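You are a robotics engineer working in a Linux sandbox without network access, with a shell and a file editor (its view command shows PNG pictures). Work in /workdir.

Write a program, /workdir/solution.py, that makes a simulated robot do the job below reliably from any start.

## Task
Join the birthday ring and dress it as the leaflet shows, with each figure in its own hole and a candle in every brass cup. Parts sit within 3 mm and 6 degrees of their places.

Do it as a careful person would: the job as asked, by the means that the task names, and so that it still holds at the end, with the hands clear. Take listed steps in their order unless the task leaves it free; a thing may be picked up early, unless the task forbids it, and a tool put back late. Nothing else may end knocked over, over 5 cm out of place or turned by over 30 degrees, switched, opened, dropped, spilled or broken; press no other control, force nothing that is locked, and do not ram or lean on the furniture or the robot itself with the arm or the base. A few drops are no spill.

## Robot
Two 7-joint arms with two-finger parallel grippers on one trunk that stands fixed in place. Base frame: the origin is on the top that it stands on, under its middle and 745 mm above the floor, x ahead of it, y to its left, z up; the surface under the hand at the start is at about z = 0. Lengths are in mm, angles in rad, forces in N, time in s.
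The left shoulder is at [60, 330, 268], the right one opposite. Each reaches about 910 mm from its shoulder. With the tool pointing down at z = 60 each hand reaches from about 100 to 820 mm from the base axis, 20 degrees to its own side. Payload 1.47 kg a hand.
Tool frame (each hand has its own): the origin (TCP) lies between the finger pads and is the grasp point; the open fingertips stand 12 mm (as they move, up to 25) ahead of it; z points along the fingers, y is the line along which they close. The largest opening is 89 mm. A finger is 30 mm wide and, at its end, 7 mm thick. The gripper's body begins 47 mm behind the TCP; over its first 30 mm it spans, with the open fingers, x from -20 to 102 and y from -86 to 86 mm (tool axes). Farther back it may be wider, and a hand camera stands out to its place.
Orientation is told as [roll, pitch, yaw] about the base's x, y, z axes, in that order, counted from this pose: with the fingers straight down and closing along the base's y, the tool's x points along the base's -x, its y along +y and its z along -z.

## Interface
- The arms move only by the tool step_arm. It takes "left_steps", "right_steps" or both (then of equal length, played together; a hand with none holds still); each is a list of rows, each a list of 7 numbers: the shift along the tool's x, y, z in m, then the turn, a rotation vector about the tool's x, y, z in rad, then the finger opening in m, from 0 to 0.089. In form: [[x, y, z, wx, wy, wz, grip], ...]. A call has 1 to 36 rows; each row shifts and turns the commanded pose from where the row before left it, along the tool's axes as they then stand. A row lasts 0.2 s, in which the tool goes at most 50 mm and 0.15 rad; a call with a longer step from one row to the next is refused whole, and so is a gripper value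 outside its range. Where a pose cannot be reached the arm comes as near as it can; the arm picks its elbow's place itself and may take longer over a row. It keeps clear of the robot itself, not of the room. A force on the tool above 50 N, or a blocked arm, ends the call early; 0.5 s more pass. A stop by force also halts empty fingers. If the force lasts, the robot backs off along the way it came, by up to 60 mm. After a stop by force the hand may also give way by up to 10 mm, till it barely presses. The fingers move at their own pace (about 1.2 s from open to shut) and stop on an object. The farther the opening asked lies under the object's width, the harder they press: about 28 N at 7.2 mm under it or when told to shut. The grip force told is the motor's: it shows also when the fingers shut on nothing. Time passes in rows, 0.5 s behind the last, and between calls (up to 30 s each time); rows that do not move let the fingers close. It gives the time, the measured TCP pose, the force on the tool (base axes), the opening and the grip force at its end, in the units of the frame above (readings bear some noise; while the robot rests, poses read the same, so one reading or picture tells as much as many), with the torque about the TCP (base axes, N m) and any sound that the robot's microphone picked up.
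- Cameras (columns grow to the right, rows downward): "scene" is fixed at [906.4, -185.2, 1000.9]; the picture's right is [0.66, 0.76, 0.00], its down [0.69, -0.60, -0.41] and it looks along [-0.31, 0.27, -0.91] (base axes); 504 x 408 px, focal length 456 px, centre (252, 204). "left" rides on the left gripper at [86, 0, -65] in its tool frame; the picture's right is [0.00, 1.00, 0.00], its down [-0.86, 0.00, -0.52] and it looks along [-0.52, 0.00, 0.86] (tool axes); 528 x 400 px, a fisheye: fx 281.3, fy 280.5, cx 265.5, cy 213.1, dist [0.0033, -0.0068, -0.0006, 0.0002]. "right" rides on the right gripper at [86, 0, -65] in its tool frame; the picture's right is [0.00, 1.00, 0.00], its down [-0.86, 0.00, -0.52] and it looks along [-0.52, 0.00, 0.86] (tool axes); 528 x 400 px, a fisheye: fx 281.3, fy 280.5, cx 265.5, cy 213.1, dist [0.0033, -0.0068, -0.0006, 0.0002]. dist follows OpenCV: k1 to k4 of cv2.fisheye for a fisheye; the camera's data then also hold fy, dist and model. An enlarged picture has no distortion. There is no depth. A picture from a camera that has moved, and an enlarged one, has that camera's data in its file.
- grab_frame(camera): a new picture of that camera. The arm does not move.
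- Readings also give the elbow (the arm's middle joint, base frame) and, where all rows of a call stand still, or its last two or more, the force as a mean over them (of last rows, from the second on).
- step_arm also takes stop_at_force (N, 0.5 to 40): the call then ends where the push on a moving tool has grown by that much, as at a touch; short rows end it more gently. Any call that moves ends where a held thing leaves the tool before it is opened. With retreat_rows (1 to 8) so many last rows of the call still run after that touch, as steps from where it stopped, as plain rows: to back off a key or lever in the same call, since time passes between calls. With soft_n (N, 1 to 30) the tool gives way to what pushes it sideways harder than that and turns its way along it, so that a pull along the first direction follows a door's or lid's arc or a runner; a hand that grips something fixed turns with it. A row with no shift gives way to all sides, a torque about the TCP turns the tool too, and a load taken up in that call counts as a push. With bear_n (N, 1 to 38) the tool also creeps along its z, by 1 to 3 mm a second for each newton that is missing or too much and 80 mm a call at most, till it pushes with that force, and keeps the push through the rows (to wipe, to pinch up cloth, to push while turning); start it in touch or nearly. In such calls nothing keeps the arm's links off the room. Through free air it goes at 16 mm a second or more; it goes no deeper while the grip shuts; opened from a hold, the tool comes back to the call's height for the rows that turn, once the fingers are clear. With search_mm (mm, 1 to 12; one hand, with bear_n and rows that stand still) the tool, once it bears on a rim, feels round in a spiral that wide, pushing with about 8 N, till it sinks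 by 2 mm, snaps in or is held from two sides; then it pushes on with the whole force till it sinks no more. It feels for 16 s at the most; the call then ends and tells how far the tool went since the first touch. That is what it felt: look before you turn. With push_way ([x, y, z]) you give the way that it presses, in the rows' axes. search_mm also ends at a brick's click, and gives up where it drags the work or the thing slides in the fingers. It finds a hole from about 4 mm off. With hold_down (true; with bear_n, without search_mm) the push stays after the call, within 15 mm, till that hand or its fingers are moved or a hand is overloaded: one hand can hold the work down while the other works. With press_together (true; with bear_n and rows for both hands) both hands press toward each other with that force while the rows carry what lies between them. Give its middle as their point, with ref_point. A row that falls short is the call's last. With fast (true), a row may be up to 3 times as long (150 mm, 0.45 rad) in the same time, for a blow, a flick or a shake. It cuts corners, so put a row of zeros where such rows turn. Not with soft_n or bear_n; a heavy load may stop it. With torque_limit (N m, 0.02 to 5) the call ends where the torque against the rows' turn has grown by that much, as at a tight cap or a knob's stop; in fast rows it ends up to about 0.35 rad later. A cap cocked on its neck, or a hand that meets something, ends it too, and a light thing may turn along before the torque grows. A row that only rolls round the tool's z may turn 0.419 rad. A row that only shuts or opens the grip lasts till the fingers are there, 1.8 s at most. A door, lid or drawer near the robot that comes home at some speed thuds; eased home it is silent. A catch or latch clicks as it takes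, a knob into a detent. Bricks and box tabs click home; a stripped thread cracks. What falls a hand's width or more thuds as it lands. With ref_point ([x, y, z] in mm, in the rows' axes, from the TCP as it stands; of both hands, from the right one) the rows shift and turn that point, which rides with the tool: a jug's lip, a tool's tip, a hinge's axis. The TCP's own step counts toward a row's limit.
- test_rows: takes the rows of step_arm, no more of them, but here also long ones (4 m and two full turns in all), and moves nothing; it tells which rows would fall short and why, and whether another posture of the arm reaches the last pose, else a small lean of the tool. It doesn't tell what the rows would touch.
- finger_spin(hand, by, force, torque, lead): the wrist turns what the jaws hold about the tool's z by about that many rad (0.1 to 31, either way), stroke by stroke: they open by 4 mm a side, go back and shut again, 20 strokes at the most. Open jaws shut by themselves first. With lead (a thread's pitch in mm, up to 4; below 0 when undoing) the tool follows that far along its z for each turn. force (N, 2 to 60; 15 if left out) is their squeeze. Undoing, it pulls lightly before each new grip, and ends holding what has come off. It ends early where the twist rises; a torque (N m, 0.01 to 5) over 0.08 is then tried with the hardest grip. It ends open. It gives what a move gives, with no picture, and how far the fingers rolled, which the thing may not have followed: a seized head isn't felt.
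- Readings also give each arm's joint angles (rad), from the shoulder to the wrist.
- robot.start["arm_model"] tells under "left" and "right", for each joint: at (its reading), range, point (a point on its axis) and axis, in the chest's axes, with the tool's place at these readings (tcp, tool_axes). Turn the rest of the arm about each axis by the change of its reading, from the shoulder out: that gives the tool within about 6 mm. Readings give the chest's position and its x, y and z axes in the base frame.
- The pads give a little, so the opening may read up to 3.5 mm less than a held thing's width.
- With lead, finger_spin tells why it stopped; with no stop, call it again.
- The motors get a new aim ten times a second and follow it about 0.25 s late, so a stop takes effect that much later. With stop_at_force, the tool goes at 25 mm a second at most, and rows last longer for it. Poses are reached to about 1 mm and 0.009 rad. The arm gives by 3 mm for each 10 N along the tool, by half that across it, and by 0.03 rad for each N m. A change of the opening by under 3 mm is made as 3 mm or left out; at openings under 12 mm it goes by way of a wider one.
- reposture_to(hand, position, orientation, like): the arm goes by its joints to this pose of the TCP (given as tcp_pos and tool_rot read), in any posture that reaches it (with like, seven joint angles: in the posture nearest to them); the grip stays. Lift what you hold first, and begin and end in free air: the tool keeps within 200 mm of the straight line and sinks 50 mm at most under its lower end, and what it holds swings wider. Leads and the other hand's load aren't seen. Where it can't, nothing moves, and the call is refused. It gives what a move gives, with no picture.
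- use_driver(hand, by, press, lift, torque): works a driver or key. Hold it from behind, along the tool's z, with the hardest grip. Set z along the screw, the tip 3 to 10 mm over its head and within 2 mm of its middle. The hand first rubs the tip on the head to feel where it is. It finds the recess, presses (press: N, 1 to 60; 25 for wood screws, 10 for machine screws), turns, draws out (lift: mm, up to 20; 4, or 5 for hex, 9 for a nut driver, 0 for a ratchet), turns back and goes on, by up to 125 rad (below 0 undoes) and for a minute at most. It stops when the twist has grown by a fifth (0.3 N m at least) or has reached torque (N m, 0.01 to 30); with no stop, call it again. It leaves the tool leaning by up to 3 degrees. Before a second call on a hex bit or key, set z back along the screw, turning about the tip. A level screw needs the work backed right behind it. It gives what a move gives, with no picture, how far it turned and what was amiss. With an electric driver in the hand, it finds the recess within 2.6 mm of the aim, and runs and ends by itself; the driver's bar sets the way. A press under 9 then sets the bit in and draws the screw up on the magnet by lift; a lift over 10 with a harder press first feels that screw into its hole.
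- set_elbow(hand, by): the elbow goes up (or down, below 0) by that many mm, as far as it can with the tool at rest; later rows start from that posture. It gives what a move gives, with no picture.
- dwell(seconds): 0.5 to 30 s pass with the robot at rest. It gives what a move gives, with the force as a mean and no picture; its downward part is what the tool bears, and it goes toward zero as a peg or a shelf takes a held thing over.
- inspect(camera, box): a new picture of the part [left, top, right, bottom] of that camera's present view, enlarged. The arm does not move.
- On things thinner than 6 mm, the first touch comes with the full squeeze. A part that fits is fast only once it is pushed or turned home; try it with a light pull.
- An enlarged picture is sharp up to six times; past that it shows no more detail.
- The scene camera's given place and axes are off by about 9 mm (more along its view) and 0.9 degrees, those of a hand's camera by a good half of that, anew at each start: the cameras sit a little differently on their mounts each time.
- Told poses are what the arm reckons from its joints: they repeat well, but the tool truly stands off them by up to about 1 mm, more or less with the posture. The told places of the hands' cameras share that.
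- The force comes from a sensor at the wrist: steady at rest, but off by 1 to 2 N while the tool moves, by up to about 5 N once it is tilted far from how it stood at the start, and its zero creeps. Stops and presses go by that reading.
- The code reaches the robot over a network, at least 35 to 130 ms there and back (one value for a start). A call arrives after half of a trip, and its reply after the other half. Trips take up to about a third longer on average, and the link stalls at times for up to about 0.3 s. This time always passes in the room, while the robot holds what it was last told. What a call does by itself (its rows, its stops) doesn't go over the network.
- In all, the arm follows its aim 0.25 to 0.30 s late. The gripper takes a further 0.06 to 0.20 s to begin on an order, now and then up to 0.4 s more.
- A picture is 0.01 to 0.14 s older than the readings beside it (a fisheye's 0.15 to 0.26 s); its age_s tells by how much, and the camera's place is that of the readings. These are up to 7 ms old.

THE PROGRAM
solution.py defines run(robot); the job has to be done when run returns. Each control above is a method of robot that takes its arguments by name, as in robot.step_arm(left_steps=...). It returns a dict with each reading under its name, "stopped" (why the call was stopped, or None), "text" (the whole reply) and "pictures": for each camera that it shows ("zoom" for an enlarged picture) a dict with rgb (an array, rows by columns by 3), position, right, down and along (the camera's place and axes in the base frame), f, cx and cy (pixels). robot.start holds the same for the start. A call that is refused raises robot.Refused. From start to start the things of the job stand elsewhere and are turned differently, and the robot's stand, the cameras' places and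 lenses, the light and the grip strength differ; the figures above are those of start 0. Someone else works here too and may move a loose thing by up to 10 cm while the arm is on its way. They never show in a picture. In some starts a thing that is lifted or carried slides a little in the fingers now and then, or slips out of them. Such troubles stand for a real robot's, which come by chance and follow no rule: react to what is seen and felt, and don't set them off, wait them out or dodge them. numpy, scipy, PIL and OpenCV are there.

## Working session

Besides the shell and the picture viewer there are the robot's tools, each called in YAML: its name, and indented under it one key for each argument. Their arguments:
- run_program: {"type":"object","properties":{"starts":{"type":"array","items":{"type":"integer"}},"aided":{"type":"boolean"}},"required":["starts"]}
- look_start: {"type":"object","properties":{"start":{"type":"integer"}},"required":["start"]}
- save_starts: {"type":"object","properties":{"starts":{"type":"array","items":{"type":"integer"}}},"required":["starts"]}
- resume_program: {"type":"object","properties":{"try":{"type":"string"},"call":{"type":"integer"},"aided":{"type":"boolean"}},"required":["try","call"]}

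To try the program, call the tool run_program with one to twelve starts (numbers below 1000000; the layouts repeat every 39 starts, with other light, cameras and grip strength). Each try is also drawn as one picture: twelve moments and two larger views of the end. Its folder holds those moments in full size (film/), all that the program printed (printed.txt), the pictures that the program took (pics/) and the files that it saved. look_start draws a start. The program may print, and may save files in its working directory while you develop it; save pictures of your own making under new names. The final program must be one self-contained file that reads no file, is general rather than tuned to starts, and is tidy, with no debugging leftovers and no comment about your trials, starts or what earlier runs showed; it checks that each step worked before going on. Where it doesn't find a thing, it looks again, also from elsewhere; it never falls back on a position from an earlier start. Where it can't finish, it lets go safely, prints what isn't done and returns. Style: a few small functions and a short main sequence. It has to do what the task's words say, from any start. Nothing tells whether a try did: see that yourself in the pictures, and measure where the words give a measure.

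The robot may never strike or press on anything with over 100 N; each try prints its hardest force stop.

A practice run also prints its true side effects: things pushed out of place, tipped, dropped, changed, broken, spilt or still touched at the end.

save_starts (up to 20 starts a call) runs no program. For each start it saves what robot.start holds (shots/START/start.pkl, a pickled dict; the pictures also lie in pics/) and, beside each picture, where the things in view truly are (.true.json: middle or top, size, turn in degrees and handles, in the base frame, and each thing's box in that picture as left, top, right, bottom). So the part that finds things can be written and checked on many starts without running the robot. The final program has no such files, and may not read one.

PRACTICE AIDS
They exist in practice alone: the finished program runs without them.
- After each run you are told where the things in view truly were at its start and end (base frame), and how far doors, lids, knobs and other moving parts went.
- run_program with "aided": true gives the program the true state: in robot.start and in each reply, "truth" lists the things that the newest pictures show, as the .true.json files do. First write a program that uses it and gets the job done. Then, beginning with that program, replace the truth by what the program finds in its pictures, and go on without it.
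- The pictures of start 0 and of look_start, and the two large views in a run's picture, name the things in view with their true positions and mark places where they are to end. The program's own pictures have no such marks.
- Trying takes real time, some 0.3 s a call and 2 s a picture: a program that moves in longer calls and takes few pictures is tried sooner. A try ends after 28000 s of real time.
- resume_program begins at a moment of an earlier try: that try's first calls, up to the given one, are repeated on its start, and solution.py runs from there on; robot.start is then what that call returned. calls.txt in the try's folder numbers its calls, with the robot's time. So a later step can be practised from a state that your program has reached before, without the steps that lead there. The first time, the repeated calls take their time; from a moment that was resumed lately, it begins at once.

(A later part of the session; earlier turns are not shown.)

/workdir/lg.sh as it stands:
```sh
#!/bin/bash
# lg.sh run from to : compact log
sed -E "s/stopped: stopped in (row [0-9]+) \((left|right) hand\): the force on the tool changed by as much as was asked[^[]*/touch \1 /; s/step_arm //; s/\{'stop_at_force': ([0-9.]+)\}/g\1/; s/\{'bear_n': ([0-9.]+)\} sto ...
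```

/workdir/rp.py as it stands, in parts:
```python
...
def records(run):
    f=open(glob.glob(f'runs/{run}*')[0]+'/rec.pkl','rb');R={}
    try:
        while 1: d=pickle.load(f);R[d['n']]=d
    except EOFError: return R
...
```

run_program:
  starts: [8,9,11,12,5,14,0,1,7,19,27,13]
  aided: true

```text
start 8: the program ran to its end; ended at 1447 s after 536 calls; force stops 0; side effects: none; picture: runs/017_start8/film.png
truly, at the start (base frame, mm): yellow ring quarter middle [554.0, -356.0, 19.0], turned -94.0 degrees; red ring quarter middle [701.0, -355.0, 19.0], turned -120.0 degrees; blue ring quarter middle [453.0, -420.0, 19.0], turned -96.0 degrees; brass candle cup middle [565.0, -18.0, 23.0], turned -154.0 degrees; brass candle cup middle [694.0, 95.0, 23.0], turned 110.0 degrees; brass candle cup middle [598.0, 218.0, 23.0], turned -165.0 degrees; brass candle cup middle [526.0, 174.0, 23.0], turned -118.0 degrees; birthday candle middle [470.0, 44.0, 49.0], turned 90.0 degrees; birthday candle middle [470.0, 98.0, 49.0], turned 90.0 degrees; birthday candle middle [470.0, 152.0, 49.0], turned 90.0 degrees; birthday candle middle [470.0, 206.0, 49.0], turned 90.0 degrees; turned toadstool figure middle [685.0, 259.0, 38.0], turned -150.0 degrees; turned fir figure middle [461.0, -205.0, 44.0], turned 176.0 degrees; turned acorn figure middle [490.0, 256.0, 39.0], turned 176.0 degrees; turned gnome figure middle [583.0, 269.0, 45.0], turned -39.0 degrees; birthday ring leaflet middle [303.0, -49.0, 133.0], turned 89.0 degrees
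truly, at the end (base frame, mm): yellow ring quarter middle [546.0, -170.0, 19.0], turned -180.0 degrees; red ring quarter middle [616.0, -99.0, 19.0], turned -90.0 degrees; blue ring quarter middle [545.0, -28.0, 19.0], turned 0.0 degrees; brass candle cup middle [680.0, -21.0, 23.0], turned 169.0 degrees; brass candle cup middle [694.0, 95.0, 23.0], turned 110.0 degrees; brass candle cup middle [598.0, 218.0, 23.0], turned -165.0 degrees; brass candle cup middle [526.0, 174.0, 23.0], turned -118.0 degrees; birthday candle middle [470.0, 44.0, 49.0], turned 90.0 degrees; birthday candle middle [470.0, 98.0, 49.0], turned 90.0 degrees; birthday candle middle [470.0, 152.0, 49.0], turned 90.0 degrees; birthday candle middle [470.0, 206.0, 49.0], turned 90.0 degrees; turned toadstool figure middle [685.0, 259.0, 38.0], turned -150.0 degrees; turned fir figure middle [461.0, -205.0, 44.0], turned 176.0 degrees; turned acorn figure middle [490.0, 256.0, 39.0], turned 176.0 degrees; turned gnome figure middle [583.0, 269.0, 45.0], turned -39.0 degrees
Setback: the yellow is not where it was.
Setback: the ring is not where it was.
Setback: the left arm has no way there.
Setback: the left arm has no way there.
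Setback: the left arm has no way there.
Setback: the left arm has no way there.
Setback: the left arm has no way there.

start 9: the program crashed; ended at 420 s after 160 calls; force stops 0; side effects: none; picture: runs/017_start9/film.png
truly, at the start (base frame, mm): yellow ring quarter middle [577.0, -235.0, 19.0], turned 102.0 degrees; red ring quarter middle [718.0, -162.0, 19.0], turned 85.0 degrees; blue ring quarter middle [451.0, -163.0, 19.0], turned 84.0 degrees; brass candle cup middle [697.0, 100.0, 23.0], turned -40.0 degrees; brass candle cup middle [690.0, 234.0, 23.0], turned -57.0 degrees; brass candle cup middle [514.0, 394.0, 14.0], turned -162.0 degrees; brass candle cup middle [650.0, 345.0, 23.0], turned -162.0 degrees; birthday candle middle [470.0, 144.0, 49.0], turned 90.0 degrees; birthday candle middle [470.0, 198.0, 49.0], turned 90.0 degrees; birthday candle middle [470.0, 252.0, 49.0], turned 90.0 degrees; birthday candle middle [470.0, 306.0, 49.0], turned 90.0 degrees; turned toadstool figure middle [617.0, 287.0, 38.0], turned -7.0 degrees; turned fir figure middle [598.0, 142.0, 44.0], turned -158.0 degrees; turned acorn figure middle [688.0, 398.0, 30.0], turned 144.0 degrees; turned gnome figure middle [602.0, 394.0, 36.0], turned 38.0 degrees; birthday ring leaflet middle [297.0, 9.0, 133.0], turned 91.0 degrees
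truly, at the end (base frame, mm): yellow ring quarter middle [546.0, -70.0, 19.0], turned -179.0 degrees; red ring quarter middle [642.0, -205.0, 19.0], turned -117.0 degrees; blue ring quarter middle [451.0, -163.0, 19.0], turned 84.0 degrees; brass candle cup middle [697.0, 100.0, 23.0], turned -40.0 degrees; brass candle cup middle [690.0, 234.0, 23.0], turned -57.0 degrees; brass candle cup middle [514.0, 394.0, 14.0], turned -162.0 degrees; brass candle cup middle [650.0, 345.0, 23.0], turned -162.0 degrees; birthday candle middle [470.0, 144.0, 49.0], turned 90.0 degrees; birthday candle middle [470.0, 198.0, 49.0], turned 90.0 degrees; birthday candle middle [470.0, 252.0, 49.0], turned 90.0 degrees; birthday candle middle [470.0, 306.0, 49.0], turned 90.0 degrees; turned toadstool figure middle [617.0, 287.0, 38.0], turned -8.0 degrees; turned fir figure middle [598.0, 142.0, 44.0], turned -158.0 degrees; turned acorn figure middle [688.0, 398.0, 30.0], turned 144.0 degrees; turned gnome figure middle [602.0, 394.0, 36.0], turned 38.0 degrees; green ring quarter middle [475.0, -1.0, 19.0], turned 90.0 degrees
ht arm has no way there.
Setback: the right arm has no way there.
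Setback: the right arm has no way there.
Setback: the right arm has no way there.
Setback: the right arm has no way there.
Setback: the right arm has no way there.
Setback: the right arm has no way there.
Setback: the right arm has no way there.
Setback: the right arm has no way there.
Setback: the right arm has no way there.
Setback: the right arm has no way there.
Setback: the right arm has no way there.
Setback: the right arm has no way there.
Setback: the right arm has no way there.
Setback: the right arm has no way there.
Setback: the right arm has no way there.
Setback: the right arm has no way there.
Setback: the right arm has no way there.
Setback: the right arm has no way there.
Setback: the right arm has no way there.
Setback: the right arm has no way there.
Setback: the right arm has no way there.
Setback: the right arm has no way there.
Setback: the right arm has no way there.
Setback: the right arm has no way there.
Setback: the right arm has no way there.
Setback: the right arm has no way there.
Setback: the right arm has no way there.
Setback: the right arm has no way there.
Setback: the right arm has no way there.
Setback: the right arm has no way there.
Setback: the right arm has no way there.
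Setback: the right arm has no way there.
Setback: the right arm has no way there.
Setback: the right arm has no way there.
Setback: the right arm has no way there.
Setback: the right arm has no way there.
Traceback (most recent call last):
  File "solution.py", line 1319, in run
    try: _run(Spy(robot))
         ~~~~^^^^^^^^^^^^
  File "solution.py", line 1243, in run
    free_hands(table)
    ~~~~~~~~~~^^^^^^^
  File "solution.py", line 1210, in free_hands
    table.rest(*table.arms)
    ~~~~~~~~~~^^^^^^^^^^^^^
  File "solution.py", line 846, in rest
    arm.rest(self.heights(floor=TALLEST))
    ~~~~~~~~^^^^^^^^^^^^^^^^^^^^^^^^^^^^^
  File "solution.py", line 407, in rest
    self.travel(self.home, heights)
    ~~~~~~~~~~~^^^^^^^^^^^^^^^^^^^^
  File "solution.py", line 1277, in w
    try: o=f(*a,**k)
           ~^^^^^^^^
  File "solution.py", line 397, in travel
    raise Setback(f"the {self.side} arm has no way there")
<run_path>.Setback: the right arm has no way there

start 11: the program ran to its end; ended at 2654 s after 1083 calls; force stops 0; side effects: none; picture: runs/017_start11/film.png
truly, at the start (base frame, mm): yellow ring quarter middle [469.0, -165.0, 19.0], turned 90.0 degrees; red ring quarter middle [595.0, -169.0, 19.0], turned -10.0 degrees; blue ring quarter middle [346.0, -174.0, 19.0], turned -103.0 degrees; brass candle cup middle [617.0, 38.0, 23.0], turned 102.0 degrees; brass candle cup middle [601.0, 327.0, 23.0], turned 56.0 degrees; brass candle cup middle [412.0, 319.0, 23.0], turned -24.0 degrees; brass candle cup middle [491.0, 306.0, 23.0], turned 131.0 degrees; birthday candle middle [370.0, 194.0, 49.0], turned 90.0 degrees; birthday candle middle [370.0, 248.0, 49.0], turned 90.0 degrees; birthday candle middle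 [370.0, 302.0, 49.0], turned 90.0 degrees; birthday candle middle [370.0, 356.0, 49.0], turned 90.0 degrees; turned toadstool figure middle [415.0, 255.0, 38.0], turned -116.0 degrees; turned fir figure middle [440.0, 131.0, 44.0], turned -64.0 degrees; turned acorn figure middle [588.0, 435.0, 30.0], turned -156.0 degrees; turned gnome figure middle [511.0, 411.0, 45.0], turned 143.0 degrees; green ring quarter middle [375.0, 50.0, 19.0], turned 90.0 degrees
truly, at the end (base frame, mm): yellow ring quarter middle [445.0, -22.0, 19.0], turned 179.0 degrees; red ring quarter middle [517.0, 48.0, 19.0], turned -91.0 degrees; blue ring quarter middle [447.0, 119.0, 19.0], turned -1.0 degrees; brass candle cup middle [415.0, -24.0, 31.0], turned 52.0 degrees; brass candle cup middle [477.0, 121.0, 31.0], turned 16.0 degrees; brass candle cup middle [373.0, 80.0, 31.0], turned -56.0 degrees; brass candle cup middle [519.0, 17.0, 31.0], turned 89.0 degrees; birthday candle middle [373.0, 80.0, 71.0], turned 57.0 degrees; birthday candle middle [414.0, -25.0, 71.0], turned 43.0 degrees; birthday candle middle [519.0, 16.0, 71.0], turned 67.0 degrees; birthday candle middle [477.0, 121.0, 71.0], turned 121.0 degrees; turned toadstool figure middle [372.0, 19.0, 46.0], turned -157.0 degrees; turned fir figure middle [475.0, -26.0, 52.0], turned -114.0 degrees; turned acorn figure middle [520.0, 78.0, 47.0], turned 139.0 degrees; turned gnome figure middle [417.0, 122.0, 53.0], turned 119.0 degrees
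Setback: a cup is gone from its place.
Setback: a gnome is gone from its place.
Setback: a gnome is gone from its place.
Setback: a gnome is gone from its place.
Setback: a cup is gone from its place.

start 12: the program ran to its end; ended at 1836 s after 822 calls; force stops 0; side effects: birthday ring leaflet is still touched; picture: runs/017_start12/film.png
truly, at the start (base frame, mm): yellow ring quarter middle [469.0, -265.0, 19.0], turned 90.0 degrees; red ring quarter middle [612.0, -226.0, 19.0], turned -40.0 degrees; blue ring quarter middle [374.0, -265.0, 19.0], turned 90.0 degrees; brass candle cup middle [596.0, -27.0, 23.0], turned 166.0 degrees; brass candle cup middle [590.0, 152.0, 23.0], turned -85.0 degrees; brass candle cup middle [597.0, 259.0, 23.0], turned 147.0 degrees; brass candle cup middle [542.0, 317.0, 23.0], turned 0.0 degrees; birthday candle middle [370.0, 94.0, 49.0], turned 90.0 degrees; birthday candle middle [370.0, 148.0, 49.0], turned 90.0 degrees; birthday candle middle [370.0, 202.0, 49.0], turned 90.0 degrees; birthday candle middle [370.0, 256.0, 49.0], turned 90.0 degrees; turned toadstool figure middle [422.0, 174.0, 38.0], turned -100.0 degrees; turned fir figure middle [331.0, 99.0, 44.0], turned -87.0 degrees; turned acorn figure middle [411.0, 334.0, 30.0], turned 7.0 degrees; turned gnome figure middle [478.0, 303.0, 45.0], turned -123.0 degrees; green ring quarter middle [375.0, -50.0, 19.0], turned 90.0 degrees
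truly, at the end (base frame, mm): yellow ring quarter middle [448.0, -120.0, 19.0], turned -179.0 degrees; red ring quarter middle [518.0, -49.0, 19.0], turned -89.0 degrees; blue ring quarter middle [446.0, 20.0, 19.0], turned 1.0 degrees; brass candle cup middle [374.0, -21.0, 31.0], turned 125.0 degrees; brass candle cup middle [417.0, -123.0, 31.0], turned -139.0 degrees; brass candle cup middle [521.0, -79.0, 31.0], turned 84.0 degrees; brass candle cup middle [477.0, 23.0, 31.0], turned -53.0 degrees; birthday candle middle [375.0, -21.0, 71.0], turned 77.0 degrees; birthday candle middle [417.0, -123.0, 71.0], turned 82.0 degrees; birthday candle middle [521.0, -79.0, 71.0], turned 112.0 degrees; birthday candle middle [477.0, 23.0, 71.0], turned 25.0 degrees; turned toadstool figure middle [375.0, -81.0, 46.0], turned -123.0 degrees; turned fir figure middle [478.0, -123.0, 52.0], turned -98.0 degrees; turned acorn figure middle [520.0, -19.0, 47.0], turned -82.0 degrees; turned gnome figure middle [417.0, 22.0, 53.0], turned 113.0 degrees
Setback: the ring is not where it was.

start 5: the program ran to its end; ended at 2391 s after 964 calls; force stops 0; side effects: none; picture: runs/017_start5/film.png
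truly, at the start (base frame, mm): yellow ring quarter middle [567.0, -303.0, 19.0], turned 88.0 degrees; red ring quarter middle [694.0, -189.0, 19.0], turned -37.0 degrees; blue ring quarter middle [432.0, -185.0, 19.0], turned -97.0 degrees; brass candle cup middle [728.0, 11.0, 23.0], turned 172.0 degrees; brass candle cup middle [650.0, 198.0, 25.0], turned 90.0 degrees; brass candle cup middle [514.0, 224.0, 23.0], turned -67.0 degrees; brass candle cup middle [596.0, 340.0, 23.0], turned 52.0 degrees; birthday candle middle [470.0, 144.0, 49.0], turned 90.0 degrees; birthday candle middle [470.0, 198.0, 49.0], turned 90.0 degrees; birthday candle middle [470.0, 252.0, 49.0], turned 90.0 degrees; birthday candle middle [470.0, 306.0, 49.0], turned 90.0 degrees; turned toadstool figure middle [627.0, 401.0, 29.0], turned 171.0 degrees; turned fir figure middle [711.0, -84.0, 44.0], turned 87.0 degrees; turned acorn figure middle [515.0, 386.0, 30.0], turned -147.0 degrees; turned gnome figure middle [591.0, 222.0, 45.0], turned -166.0 degrees; birthday ring leaflet middle [285.0, 0.0, 133.0], turned 90.0 degrees
truly, at the end (base frame, mm): yellow ring quarter middle [546.0, -71.0, 19.0], turned -180.0 degrees; red ring quarter middle [616.0, 0.0, 19.0], turned -89.0 degrees; blue ring quarter middle [545.0, 69.0, 19.0], turned 0.0 degrees; brass candle cup middle [516.0, -74.0, 31.0], turned 113.0 degrees; brass candle cup middle [618.0, -31.0, 31.0], turned 56.0 degrees; brass candle cup middle [472.0, 29.0, 31.0], turned -102.0 degrees; brass candle cup middle [575.0, 73.0, 31.0], turned 8.0 degrees; birthday candle middle [472.0, 28.0, 71.0], turned 68.0 degrees; birthday candle middle [516.0, -74.0, 71.0], turned 68.0 degrees; birthday candle middle [619.0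, -30.0, 71.0], turned 83.0 degrees; birthday candle middle [576.0, 73.0, 71.0], turned 89.0 degrees; turned toadstool figure middle [473.0, -32.0, 46.0], turned 86.0 degrees; turned fir figure middle [577.0, -74.0, 52.0], turned 128.0 degrees; turned acorn figure middle [618.0, 30.0, 47.0], turned 159.0 degrees; turned gnome figure middle [515.0, 72.0, 53.0], turned 168.0 degrees
Setback: the yellow is not where it was.
Setback: a gnome is missing.
Setback: a cup is gone from its place.

start 14: the program crashed; ended at 1439 s after 636 calls; force stops 0; side effects: none; picture: runs/017_start14/film.png
truly, at the start (base frame, mm): yellow ring quarter middle [575.0, -366.0, 19.0], turned -36.0 degrees; red ring quarter middle [706.0, -274.0, 19.0], turned -89.0 degrees; blue ring quarter middle [447.0, -300.0, 19.0], turned -96.0 degrees; brass candle cup middle [614.0, 21.0, 23.0], turned 150.0 degrees; brass candle cup middle [650.0, 148.0, 25.0], turned 90.0 degrees; brass candle cup middle [535.0, 292.0, 23.0], turned 94.0 degrees; brass candle cup middle [485.0, 308.0, 23.0], turned 121.0 degrees; birthday candle middle [470.0, 94.0, 49.0], turned 90.0 degrees; birthday candle middle [470.0, 148.0, 49.0], turned 90.0 degrees; birthday candle middle [470.0, 202.0, 49.0], turned 90.0 degrees; birthday candle middle [470.0, 256.0, 49.0], turned 90.0 degrees; turned toadstool figure middle [669.0, 317.0, 38.0], turned 141.0 degrees; turned fir figure middle [718.0, -120.0, 44.0], turned -152.0 degrees; turned acorn figure middle [604.0, 308.0, 39.0], turned -150.0 degrees; turned gnome figure middle [607.0, 169.0, 45.0], turned -168.0 degrees; birthday ring leaflet middle [285.0, -57.0, 133.0], turned 90.0 degrees
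truly, at the end (base frame, mm): yellow ring quarter middle [549.0, -120.0, 19.0], turned 180.0 degrees; red ring quarter middle [619.0, -50.0, 19.0], turned -90.0 degrees; blue ring quarter middle [547.0, 22.0, 19.0], turned 0.0 degrees; brass candle cup middle [474.0, -19.0, 31.0], turned 153.0 degrees; brass candle cup middle [519.0, -123.0, 31.0], turned 38.0 degrees; brass candle cup middle [621.0, -80.0, 31.0], turned 53.0 degrees; brass candle cup middle [578.0, 24.0, 31.0], turned 98.0 degrees; birthday candle middle [474.0, -19.0, 71.0], turned 72.0 degrees; birthday candle middle [470.0, 148.0, 49.0], turned 90.0 degrees; birthday candle middle [470.0, 202.0, 49.0], turned 90.0 degrees; birthday candle middle [470.0, 256.0, 49.0], turned 90.0 degrees; turned toadstool figure middle [475.0, -78.0, 46.0], turned 67.0 degrees; turned fir figure middle [579.0, -123.0, 52.0], turned -113.0 degrees; turned acorn figure middle [621.0, -20.0, 47.0], turned 160.0 degrees; turned gnome figure middle [517.0, 24.0, 53.0], turned 169.0 degrees; green ring quarter middle [477.0, -49.0, 19.0], turned 90.0 degrees
arm has no way there.
Setback: the left arm has no way there.
Setback: the left arm has no way there.
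Setback: the left arm has no way there.
Setback: the left arm has no way there.
Setback: the left arm has no way there.
Setback: the left arm has no way there.
Setback: the left arm has no way there.
Setback: the left arm has no way there.
Setback: the left arm has no way there.
Setback: the left arm has no way there.
Setback: the left arm has no way there.
Setback: the left arm has no way there.
Setback: the left arm has no way there.
Setback: the left arm has no way there.
Setback: the left arm has no way there.
Setback: the left arm has no way there.
Setback: the left arm has no way there.
Setback: the left arm has no way there.
Setback: the left arm has no way there.
Setback: the left arm has no way there.
Setback: the left arm has no way there.
Setback: the left arm has no way there.
Setback: the left arm has no way there.
Setback: the left arm has no way there.
Setback: the left arm has no way there.
Setback: the left arm has no way there.
Setback: the left arm has no way there.
Setback: the left arm has no way there.
Setback: the left arm has no way there.
Setback: the left arm has no way there.
Setback: the left arm has no way there.
Setback: the left arm has no way there.
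Setback: the left arm has no way there.
Setback: the left arm has no way there.
Setback: the left arm has no way there.
Setback: the left arm has no way there.
Setback: the left arm has no way there.
Traceback (most recent call last):
  File "solution.py", line 1319, in run
    try: _run(Spy(robot))
         ~~~~^^^^^^^^^^^^
  File "solution.py", line 1243, in run
    free_hands(table)
    ~~~~~~~~~~^^^^^^^
  File "solution.py", line 1210, in free_hands
    table.rest(*table.arms)
    ~~~~~~~~~~^^^^^^^^^^^^^
  File "solution.py", line 846, in rest
    arm.rest(self.heights(floor=TALLEST))
    ~~~~~~~~^^^^^^^^^^^^^^^^^^^^^^^^^^^^^
  File "solution.py", line 407, in rest
    self.travel(self.home, heights)
    ~~~~~~~~~~~^^^^^^^^^^^^^^^^^^^^
  File "solution.py", line 1277, in w
    try: o=f(*a,**k)
           ~^^^^^^^^
  File "solution.py", line 397, in travel
    raise Setback(f"the {self.side} arm has no way there")
<run_path>.Setback: the left arm has no way there

start 0: the program ran to its end; ended at 3004 s after 1176 calls; force stops 0; side effects: none; picture: runs/017_start0/film.png
truly, at the start (base frame, mm): yellow ring quarter middle [519.0, -265.0, 19.0], turned 90.0 degrees; red ring quarter middle [637.0, -156.0, 19.0], turned -149.0 degrees; blue ring quarter middle [424.0, -265.0, 19.0], turned 90.0 degrees; brass candle cup middle [666.0, 254.0, 23.0], turned 33.0 degrees; brass candle cup middle [448.0, 301.0, 23.0], turned 177.0 degrees; brass candle cup middle [477.0, 195.0, 23.0], turned 135.0 degrees; brass candle cup middle [512.0, 309.0, 23.0], turned -33.0 degrees; birthday candle middle [420.0, 94.0, 49.0], turned 90.0 degrees; birthday candle middle [420.0, 148.0, 49.0], turned 90.0 degrees; birthday candle middle [420.0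, 202.0, 49.0], turned 90.0 degrees; birthday candle middle [420.0, 256.0, 49.0], turned 90.0 degrees; turned toadstool figure middle [560.0, 200.0, 31.0], turned -143.0 degrees; turned fir figure middle [519.0, 32.0, 44.0], turned 47.0 degrees; turned acorn figure middle [598.0, 345.0, 30.0], turned -127.0 degrees; turned gnome figure middle [646.0, 157.0, 45.0], turned -55.0 degrees; green ring quarter middle [425.0, -50.0, 19.0], turned 90.0 degrees
truly, at the end (base frame, mm): yellow ring quarter middle [496.0, -121.0, 19.0], turned 180.0 degrees; red ring quarter middle [567.0, -50.0, 19.0], turned -90.0 degrees; blue ring quarter middle [496.0, 20.0, 19.0], turned 0.0 degrees; brass candle cup middle [570.0, -80.0, 31.0], turned 8.0 degrees; brass candle cup middle [465.0, -123.0, 31.0], turned 128.0 degrees; brass candle cup middle [423.0, -19.0, 31.0], turned 97.0 degrees; brass candle cup middle [526.0, 22.0, 31.0], turned -83.0 degrees; birthday candle middle [424.0, -19.0, 71.0], turned 65.0 degrees; birthday candle middle [465.0, -123.0, 71.0], turned 68.0 degrees; birthday candle middle [570.0, -80.0, 71.0], turned 82.0 degrees; birthday candle middle [420.0, 256.0, 49.0], turned 90.0 degrees; turned toadstool figure middle [423.0, -80.0, 46.0], turned -68.0 degrees; turned fir figure middle [526.0, -124.0, 52.0], turned 44.0 degrees; turned acorn figure middle [569.0, -20.0, 47.0], turned 173.0 degrees; turned gnome figure middle [465.0, 23.0, 53.0], turned -89.0 degrees; birthday ring kit board middle [525.0, -50.0, 12.0], turned 90.0 degrees
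Setback: the toadstool does not go into its place.
Setback: a cup is gone from its place.
Setback: a cup is missing.
Setback: a cup is missing.
Setback: a cup is gone from its place.
Setback: a cup is gone from its place.
Setback: a cup is missing.

start 1: the program ran to its end; ended at 2239 s after 877 calls; force stops 0; side effects: none; picture: runs/017_start1/film.png
truly, at the start (base frame, mm): yellow ring quarter middle [469.0, -215.0, 19.0], turned 90.0 degrees; red ring quarter middle [600.0, -296.0, 19.0], turned 125.0 degrees; blue ring quarter middle [374.0, -215.0, 19.0], turned 90.0 degrees; brass candle cup middle [626.0, -170.0, 23.0], turned 0.0 degrees; brass candle cup middle [508.0, 249.0, 23.0], turned 101.0 degrees; brass candle cup middle [511.0, 382.0, 14.0], turned 93.0 degrees; brass candle cup middle [409.0, 395.0, 13.0], turned 38.0 degrees; birthday candle middle [370.0, 144.0, 49.0], turned 90.0 degrees; birthday candle middle [370.0, 198.0, 49.0], turned 90.0 degrees; birthday candle middle [370.0, 252.0, 49.0], turned 90.0 degrees; birthday candle middle [370.0, 306.0, 49.0], turned 90.0 degrees; turned toadstool figure middle [460.0, 252.0, 40.0], turned 90.0 degrees; turned fir figure middle [627.0, 70.0, 44.0], turned -101.0 degrees; turned acorn figure middle [427.0, 314.0, 39.0], turned 157.0 degrees; turned gnome figure middle [487.0, 330.0, 45.0], turned 100.0 degrees; birthday ring leaflet middle [181.0, -41.0, 133.0], turned 97.0 degrees
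truly, at the end (base frame, mm): yellow ring quarter middle [445.0, -70.0, 19.0], turned -180.0 degrees; red ring quarter middle [515.0, 2.0, 19.0], turned -90.0 degrees; blue ring quarter middle [444.0, 73.0, 19.0], turned 0.0 degrees; brass candle cup middle [414.0, -72.0, 31.0], turned 39.0 degrees; brass candle cup middle [371.0, 31.0, 31.0], turned 56.0 degrees; brass candle cup middle [518.0, -28.0, 31.0], turned 23.0 degrees; brass candle cup middle [474.0, 75.0, 31.0], turned -126.0 degrees; birthday candle middle [370.0, 144.0, 49.0], turned 90.0 degrees; birthday candle middle [370.0, 198.0, 49.0], turned 90.0 degrees; birthday candle middle [370.0, 252.0, 49.0], turned 90.0 degrees; birthday candle middle [370.0, 306.0, 49.0], turned 90.0 degrees; turned toadstool figure middle [370.0, -29.0, 46.0], turned 43.0 degrees; turned fir figure middle [475.0, -72.0, 52.0], turned -142.0 degrees; turned acorn figure middle [518.0, 33.0, 47.0], turned 124.0 degrees; turned gnome figure middle [414.0, 75.0, 53.0], turned -111.0 degrees; green ring quarter middle [373.0, 1.0, 19.0], turned 90.0 degrees
Setback: the ring is not where it was.
Setback: the cup has shifted in the fingers.
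Setback: the cup has slipped.
Setback: the gnome does not come into line with its place.
Setback: the gnome has shifted in the fingers.
Setback: there is no way to set the gnome down.
Setback: a gnome is missing.

start 7: the program ran to its end; ended at 2201 s after 907 calls; force stops 0; side effects: none; picture: runs/017_start7/film.png
truly, at the start (base frame, mm): yellow ring quarter middle [579.0, -303.0, 19.0], turned 97.0 degrees; red ring quarter middle [721.0, -24.0, 19.0], turned -125.0 degrees; blue ring quarter middle [436.0, -242.0, 19.0], turned -99.0 degrees; brass candle cup middle [744.0, 133.0, 13.0], turned 81.0 degrees; brass candle cup middle [699.0, 247.0, 23.0], turned 71.0 degrees; brass candle cup middle [681.0, 303.0, 23.0], turned 100.0 degrees; brass candle cup middle [570.0, 332.0, 24.0], turned 168.0 degrees; birthday candle middle [470.0, 144.0, 49.0], turned 90.0 degrees; birthday candle middle [470.0, 198.0, 49.0], turned 90.0 degrees; birthday candle middle [470.0, 252.0, 49.0], turned 90.0 degrees; birthday candle middle [470.0, 306.0, 49.0], turned 90.0 degrees; turned toadstool figure middle [486.0, 364.0, 38.0], turned -27.0 degrees; turned fir figure middle [624.0, 91.0, 23.0], turned 46.0 degrees; turned acorn figure middle [633.0, 378.0, 30.0], turned 58.0 degrees; turned gnome figure middle [566.0, 403.0, 36.0], turned -76.0 degrees; birthday ring leaflet middle [285.0, 0.0, 133.0], turned 90.0 degrees
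truly, at the end (base frame, mm): yellow ring quarter middle [548.0, -75.0, 19.0], turned 180.0 degrees; red ring quarter middle [618.0, -4.0, 19.0], turned -89.0 degrees; blue ring quarter middle [547.0, 66.0, 19.0], turned -1.0 degrees; brass candle cup middle [474.0, 27.0, 31.0], turned -60.0 degrees; brass candle cup middle [518.0, -78.0, 31.0], turned 38.0 degrees; brass candle cup middle [621.0, -34.0, 31.0], turned 39.0 degrees; brass candle cup middle [577.0, 69.0, 31.0], turned 106.0 degrees; birthday candle middle [474.0, 27.0, 71.0], turned 75.0 degrees; birthday candle middle [518.0, -78.0, 71.0], turned 77.0 degrees; birthday candle middle [621.0, -34.0, 71.0], turned 83.0 degrees; birthday candle middle [577.0, 68.0, 71.0], turned 76.0 degrees; turned toadstool figure middle [474.0, -34.0, 46.0], turned -110.0 degrees; turned fir figure middle [578.0, -77.0, 52.0], turned -172.0 degrees; turned acorn figure middle [621.0, 26.0, 47.0], turned 3.0 degrees; turned gnome figure middle [517.0, 69.0, 53.0], turned -102.0 degrees
Setback: the red has slipped.
Setback: the red has slipped.
Setback: the cup has shifted in the fingers.

start 19: the program ran to its end; ended at 1599 s after 570 calls; force stops 0; side effects: none; picture: runs/017_start19/film.png
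truly, at the start (base frame, mm): yellow ring quarter middle [519.0, -265.0, 19.0], turned 90.0 degrees; red ring quarter middle [686.0, -278.0, 18.0], turned 70.0 degrees; blue ring quarter middle [409.0, -218.0, 19.0], turned -123.0 degrees; brass candle cup middle [711.0, -31.0, 14.0], turned -85.0 degrees; brass candle cup middle [652.0, 198.0, 23.0], turned 80.0 degrees; brass candle cup middle [535.0, 158.0, 24.0], turned -144.0 degrees; brass candle cup middle [650.0, 334.0, 14.0], turned 53.0 degrees; birthday candle middle [420.0, 94.0, 49.0], turned 90.0 degrees; birthday candle middle [420.0, 148.0, 49.0], turned 90.0 degrees; birthday candle middle [420.0, 202.0, 49.0], turned 90.0 degrees; birthday candle middle [420.0, 256.0, 49.0], turned 90.0 degrees; turned toadstool figure middle [514.0, 334.0, 29.0], turned 96.0 degrees; turned fir figure middle [668.0, -96.0, 44.0], turned -149.0 degrees; turned acorn figure middle [466.0, 352.0, 14.0], turned 14.0 degrees; turned gnome figure middle [551.0, 267.0, 45.0], turned 149.0 degrees; birthday ring leaflet middle [229.0, -40.0, 133.0], turned 91.0 degrees
truly, at the end (base frame, mm): yellow ring quarter middle [495.0, -121.0, 19.0], turned 179.0 degrees; red ring quarter middle [565.0, -51.0, 19.0], turned -90.0 degrees; blue ring quarter middle [494.0, 20.0, 19.0], turned -1.0 degrees; brass candle cup middle [711.0, -31.0, 14.0], turned -85.0 degrees; brass candle cup middle [652.0, 198.0, 23.0], turned 80.0 degrees; brass candle cup middle [421.0, -20.0, 31.0], turned -171.0 degrees; brass candle cup middle [650.0, 334.0, 14.0], turned 53.0 degrees; birthday candle middle [420.0, 94.0, 49.0], turned 90.0 degrees; birthday candle middle [420.0, 148.0, 49.0], turned 90.0 degrees; birthday candle middle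 [420.0, 202.0, 49.0], turned 90.0 degrees; birthday candle middle [420.0, 256.0, 49.0], turned 90.0 degrees; turned toadstool figure middle [514.0, 334.0, 29.0], turned 96.0 degrees; turned fir figure middle [613.0, -179.0, 44.0], turned -123.0 degrees; turned acorn figure middle [466.0, 352.0, 14.0], turned 14.0 degrees; turned gnome figure middle [551.0, 267.0, 45.0], turned 149.0 degrees; birthday ring kit board middle [525.0, -50.0, 12.0], turned 90.0 degrees
Setback: there is no way to take the cup.
Setback: there is no way to take the cup.
Setback: there is no way to take the cup.
Setback: there is no way to take the cup.
Setback: there is no way to take the cup.
Setback: there is no way to take the cup.
Setback: there is no way to take the cup.

start 27: the program ran to its end; ended at 1717 s after 684 calls; force stops 0; side effects: none; picture: runs/017_start27/film.png
truly, at the start (base frame, mm): yellow ring quarter middle [569.0, -165.0, 19.0], turned 90.0 degrees; red ring quarter middle [700.0, -73.0, 19.0], turned -150.0 degrees; blue ring quarter middle [459.0, -191.0, 19.0], turned -107.0 degrees; brass candle cup middle [718.0, 406.0, 23.0], turned -47.0 degrees; brass candle cup middle [618.0, 337.0, 23.0], turned -84.0 degrees; brass candle cup middle [555.0, 432.0, 14.0], turned -65.0 degrees; brass candle cup middle [703.0, 256.0, 23.0], turned -159.0 degrees; birthday candle middle [470.0, 194.0, 49.0], turned 90.0 degrees; birthday candle middle [470.0, 248.0, 49.0], turned 90.0 degrees; birthday candle middle [470.0, 302.0, 49.0], turned 90.0 degrees; birthday candle middle [470.0, 356.0, 49.0], turned 90.0 degrees; turned toadstool figure middle [638.0, 450.0, 29.0], turned 50.0 degrees; turned fir figure middle [360.0, 334.0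, 14.0], turned 73.0 degrees; turned acorn figure middle [492.0, 391.0, 39.0], turned 8.0 degrees; turned gnome figure middle [562.0, 414.0, 34.0], turned 141.0 degrees; birthday ring leaflet middle [290.0, 54.0, 133.0], turned 88.0 degrees
truly, at the end (base frame, mm): yellow ring quarter middle [546.0, -20.0, 19.0], turned -180.0 degrees; red ring quarter middle [616.0, 51.0, 19.0], turned -90.0 degrees; blue ring quarter middle [545.0, 120.0, 19.0], turned 0.0 degrees; brass candle cup middle [619.0, 20.0, 31.0], turned -108.0 degrees; brass candle cup middle [516.0, -23.0, 31.0], turned -145.0 degrees; brass candle cup middle [575.0, 123.0, 31.0], turned -127.0 degrees; brass candle cup middle [472.0, 80.0, 31.0], turned -127.0 degrees; birthday candle middle [470.0, 194.0, 49.0], turned 90.0 degrees; birthday candle middle [470.0, 248.0, 49.0], turned 90.0 degrees; birthday candle middle [470.0, 302.0, 49.0], turned 90.0 degrees; birthday candle middle [470.0, 356.0, 49.0], turned 90.0 degrees; turned toadstool figure middle [472.0, 20.0, 46.0], turned -35.0 degrees; turned fir figure middle [360.0, 334.0, 14.0], turned 73.0 degrees; turned acorn figure middle [492.0, 391.0, 39.0], turned 8.0 degrees; turned gnome figure middle [667.0, 521.0, 12.0], turned -104.0 degrees; birthday ring leaflet middle [290.0, 54.0, 133.0], turned 88.0 degrees
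Setback: the blue has slipped.
Setback: the blue has slipped.
Setback: the right hand did not get there: it fell short.
Setback: the right hand did not get there: it fell short.
Setback: the right hand did not get there: it fell short.
Setback: the right hand did not get there: it fell short.
Setback: the right hand did not get there: it fell short.

start 13: the program ran to its end; ended at 2546 s after 978 calls; force stops 0; side effects: none; picture: runs/017_start13/film.png
truly, at the start (base frame, mm): yellow ring quarter middle [469.0, -265.0, 19.0], turned 90.0 degrees; red ring quarter middle [610.0, -240.0, 19.0], turned 35.0 degrees; blue ring quarter middle [364.0, -324.0, 19.0], turned 69.0 degrees; brass candle cup middle [626.0, 85.0, 23.0], turned -31.0 degrees; brass candle cup middle [506.0, 145.0, 23.0], turned 121.0 degrees; brass candle cup middle [601.0, 259.0, 23.0], turned 111.0 degrees; brass candle cup middle [597.0, 319.0, 23.0], turned -98.0 degrees; birthday candle middle [370.0, 94.0, 49.0], turned 90.0 degrees; birthday candle middle [370.0, 148.0, 49.0], turned 90.0 degrees; birthday candle middle [370.0, 202.0, 49.0], turned 90.0 degrees; birthday candle middle [370.0, 256.0, 49.0], turned 90.0 degrees; turned toadstool figure middle [410.0, 348.0, 29.0], turned 113.0 degrees; turned fir figure middle [287.0, 53.0, 28.0], turned 96.0 degrees; turned acorn figure middle [493.0, 291.0, 39.0], turned -93.0 degrees; turned gnome figure middle [408.0, 146.0, 45.0], turned 92.0 degrees; green ring quarter middle [375.0, -50.0, 19.0], turned 90.0 degrees
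truly, at the end (base frame, mm): yellow ring quarter middle [448.0, -119.0, 19.0], turned -179.0 degrees; red ring quarter middle [517.0, -47.0, 19.0], turned -89.0 degrees; blue ring quarter middle [444.0, 22.0, 19.0], turned 1.0 degrees; brass candle cup middle [418.0, -123.0, 31.0], turned -65.0 degrees; brass candle cup middle [372.0, -19.0, 31.0], turned 89.0 degrees; brass candle cup middle [520.0, -78.0, 31.0], turned 69.0 degrees; brass candle cup middle [475.0, 26.0, 31.0], turned -149.0 degrees; birthday candle middle [372.0, -19.0, 71.0], turned 83.0 degrees; birthday candle middle [418.0, -123.0, 71.0], turned 74.0 degrees; birthday candle middle [370.0, 202.0, 49.0], turned 90.0 degrees; birthday candle middle [370.0, 256.0, 49.0], turned 90.0 degrees; turned toadstool figure middle [373.0, -80.0, 46.0], turned 14.0 degrees; turned fir figure middle [479.0, -121.0, 52.0], turned 38.0 degrees; turned acorn figure middle [519.0, -17.0, 47.0], turned -137.0 degrees; turned gnome figure middle [415.0, 25.0, 53.0], turned 73.0 degrees; birthday ring kit board middle [475.0, -50.0, 12.0], turned 90.0 degrees
Setback: the ring is not where it was.
Setback: a cup is gone from its place.
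Setback: a cup is missing.
Setback: a gnome is gone from its place.
Setback: a gnome is missing.
Setback: a cup is gone from its place.
Setback: a gnome is missing.
```

```bash
cd /workdir; for s in 8 9 14 12; do echo "#### $s"; ./lg.sh 017_start$s/ | grep -n -B4 -A1 'SETBACK\|END' | awk '!(/no way there/ && c++>1)' | head -34; done 2>&1 | cut -c1-165
```

```text
#### 8
sed: can't read runs/017_start8/*/log.txt: No such file or directory
#### 9
sed: can't read runs/017_start9/*/log.txt: No such file or directory
#### 14
sed: can't read runs/017_start14/*/log.txt: No such file or directory
#### 12
sed: can't read runs/017_start12/*/log.txt: No such file or directory
```

```bash
cd /workdir && sed -i 's#runs/$1\*/log.txt#runs/$1/log.txt#' lg.sh; sed -i "s#glob.glob(f'runs/{run}\*')\[0\]+'/rec.pkl'#f'runs/{run}/rec.pkl'#" rp.py; cat > sb.sh <<'E'
#!/bin/bash
# sb.sh run before starts... : setbacks with context
r=$1; b=$2; shift; shift
for s in "$@"; do echo "#### $s"; ./lg.sh ${r}_start$s | grep -n -B$b 'SETBACK\|END\|CAPPED' | awk '!(/no way there/ && c++>1)' | grep -v '^--' | sed -E 's/^([0-9]+)[-:] ?[0-9]+ /\1 /' | head -${N:-40} | cut -c1-${W:-160}; done
E
chmod +x sb.sh; ./sb.sh 017 3 8 9 14 12
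```

```text
#### 8
13 c106 v33 == advance yellow green
14 c117 v36 locate yellow [563.5,-356.8,9.1] t0 h-4.2 q=0.93 [err [0.9,0,0.1] T0]
15 c117 v36 plan yellow 1 right cost 1.4 lean 0 phi 0 hold at [0,0,16.0] 0s
16 c121 v37 !! SETBACK in take the yellow is not where it was q=0.01
22 c169 v55 plan yellow 1 right cost 2.6 lean 0 phi 0 hold at [16.0,-2.0,16.0] 0s
23 c176 v56 took yellow [0,0.2,0,0,0,0] q=0.94 gap 44.4
24 c179 v57 load [0.1,-0.1,0,0,0,-0.1] s=0.82 gap 44.4 [err [0.5,-0.1,-0.3] T0]
25 c181 v58 !! SETBACK in follow_ring the ring is not where it was q=0.50
59 c330 v100 == advance cup green
60 c340 v103 locate cup [681.0,-20.9,8.7] t0 h20.9 q=0.92 [err [1.0,0.1,0] T0]
61 c340 v103 plan cup 24 left cost 1.8 lean 0 phi 0 hold at [0,0,20.0] 0s
62 c341 v103 !! SETBACK in travel the left arm has no way there q=0.92
66 c378 v118 == advance cup green
67 c388 v121 locate cup [680.9,-20.9,8.9] t0 h15.8 q=0.91 [err [0.9,0.1,0.2] T0]
68 c388 v121 plan cup 24 left cost 1.3 lean 0 phi 0 hold at [0,0,20.0] 0s
69 c389 v121 !! SETBACK in travel the left arm has no way there q=0.91
73 c427 v136 == advance cup green
74 c437 v139 locate cup [681.0,-20.8,9.0] t0 h99.3 q=0.89 [err [1.0,0.2,0.2] T0]
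75 c437 v139 plan cup 24 left cost 1.3 lean 0 phi 0 hold at [0,0,20.0] 0s
80 c477 v154 == advance cup green
81 c486 v157 locate cup [681.0,-20.7,8.8] t0 h95.3 q=0.90 [err [1.0,0.3,0.1] T0]
82 c486 v157 plan cup 24 left cost 1.4 lean 0 phi 0 hold at [0,0,20.0] 0s
87 c524 v172 == advance cup green
88 c534 v175 locate cup [680.9,-21.0,8.8] t0 h4.8 q=0.89 [err [0.9,0,0.1] T0]
89 c534 v175 plan cup 24 left cost 1.5 lean 0 phi 0 hold at [0,0,20.0] 0s
91 c537 v175 CAPPED
92 c537 v175 END cpu 249s
#### 9
16 c129 v40 plan red 1 right cost 1.4 lean 0 phi 0 hold at [0,0,16.0] 0s
17 c137 v41 took red [0.1,0.1,0,0,0,0] q=0.91 gap 44.8
18 c141 v42 load [-0.2,0.3,-0.9,0,0,0.2] s=0.79 gap 44.8 [err [-0.5,-0.6,-0.2] T0]
19 c143 v43 !! SETBACK in follow_ring the ring is not where it was q=0.51
20 c143 v43 put_away
21 c145 v43 g3 touch row 13 [648.4,-209.1,36.7] [0,0,-0.1] 44.8 
22 c160 v49 !! SETBACK in travel the right arm has no way there q=0.51
23 c160 v49 !! SETBACK in travel the right arm has no way there q=0.51
#### 14
142 c574 v147 g4 touch row 17 [473.9,-19.6,101.1] [0.3,0.4,0.7] 12.2 
143 c587 v150 ring 3 [1.3,-0.3,-0.2,0,0,-0.3] q=0.93
144 c597 v153 locate gnome None q=0.52 
145 c597 v153 !! SETBACK in check_ring a gnome is gone from its place q=0.52
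147 c636 v168 locate gnome [516.6,23.7,18.2] t0 h40.9 q=0.74 [err [-0.4,-0.3,1.2] T0]
148 c636 v168 find gnome [516.6,23.7,18.2] t0 h40.9 [err [-0.4,-0.3,1.2] T0]
149 c636 v168 survey 37s board [575.8,-49.7,0] t0 h0.1 leaflet [367.5,-58.5,0] t0 h1.6
150 c636 v168 !! SETBACK in travel the left arm has no way there q=0.74
151 c636 v168 !! SETBACK in travel the left arm has no way there q=0.74
#### 12
15 c114 v35 load [1.1,0.6,-0.6,0.2,-8.6,-0.6] s=0.75 gap 45.1 [err [-0.8,-1.3,0.6] T8]
16 c116 v36 ring 1 [-1.0,0,0,0,0,0.5] q=0.63
17 c119 v37 load [0,0.2,0.1,0.2,0.1,0] s=0.77 gap 45.1 [err [-1.2,-1.4,-0.2] T1]
18 c121 v38 !! SETBACK in follow_ring the ring is not where it was q=0.53
203 c819 v216 fills True cup red [-0.7,0.8,-0.1] t0 h0.0 q=0.55 [err [-0.5,-1.1,0.1] T0]
204 c819 v216 locate cup [520.5,-80.1,16.8] t0 h-20.9 q=0.55 [err [-0.5,-1.1,0.1] T0]
205 c819 v216 fills True candle blue [0.4,0.1,-1.2] t0 h0.0 q=0.84 [err [-0.4,-1.1,-1.7] T0]
206 c822 v216 END cpu 223s
```

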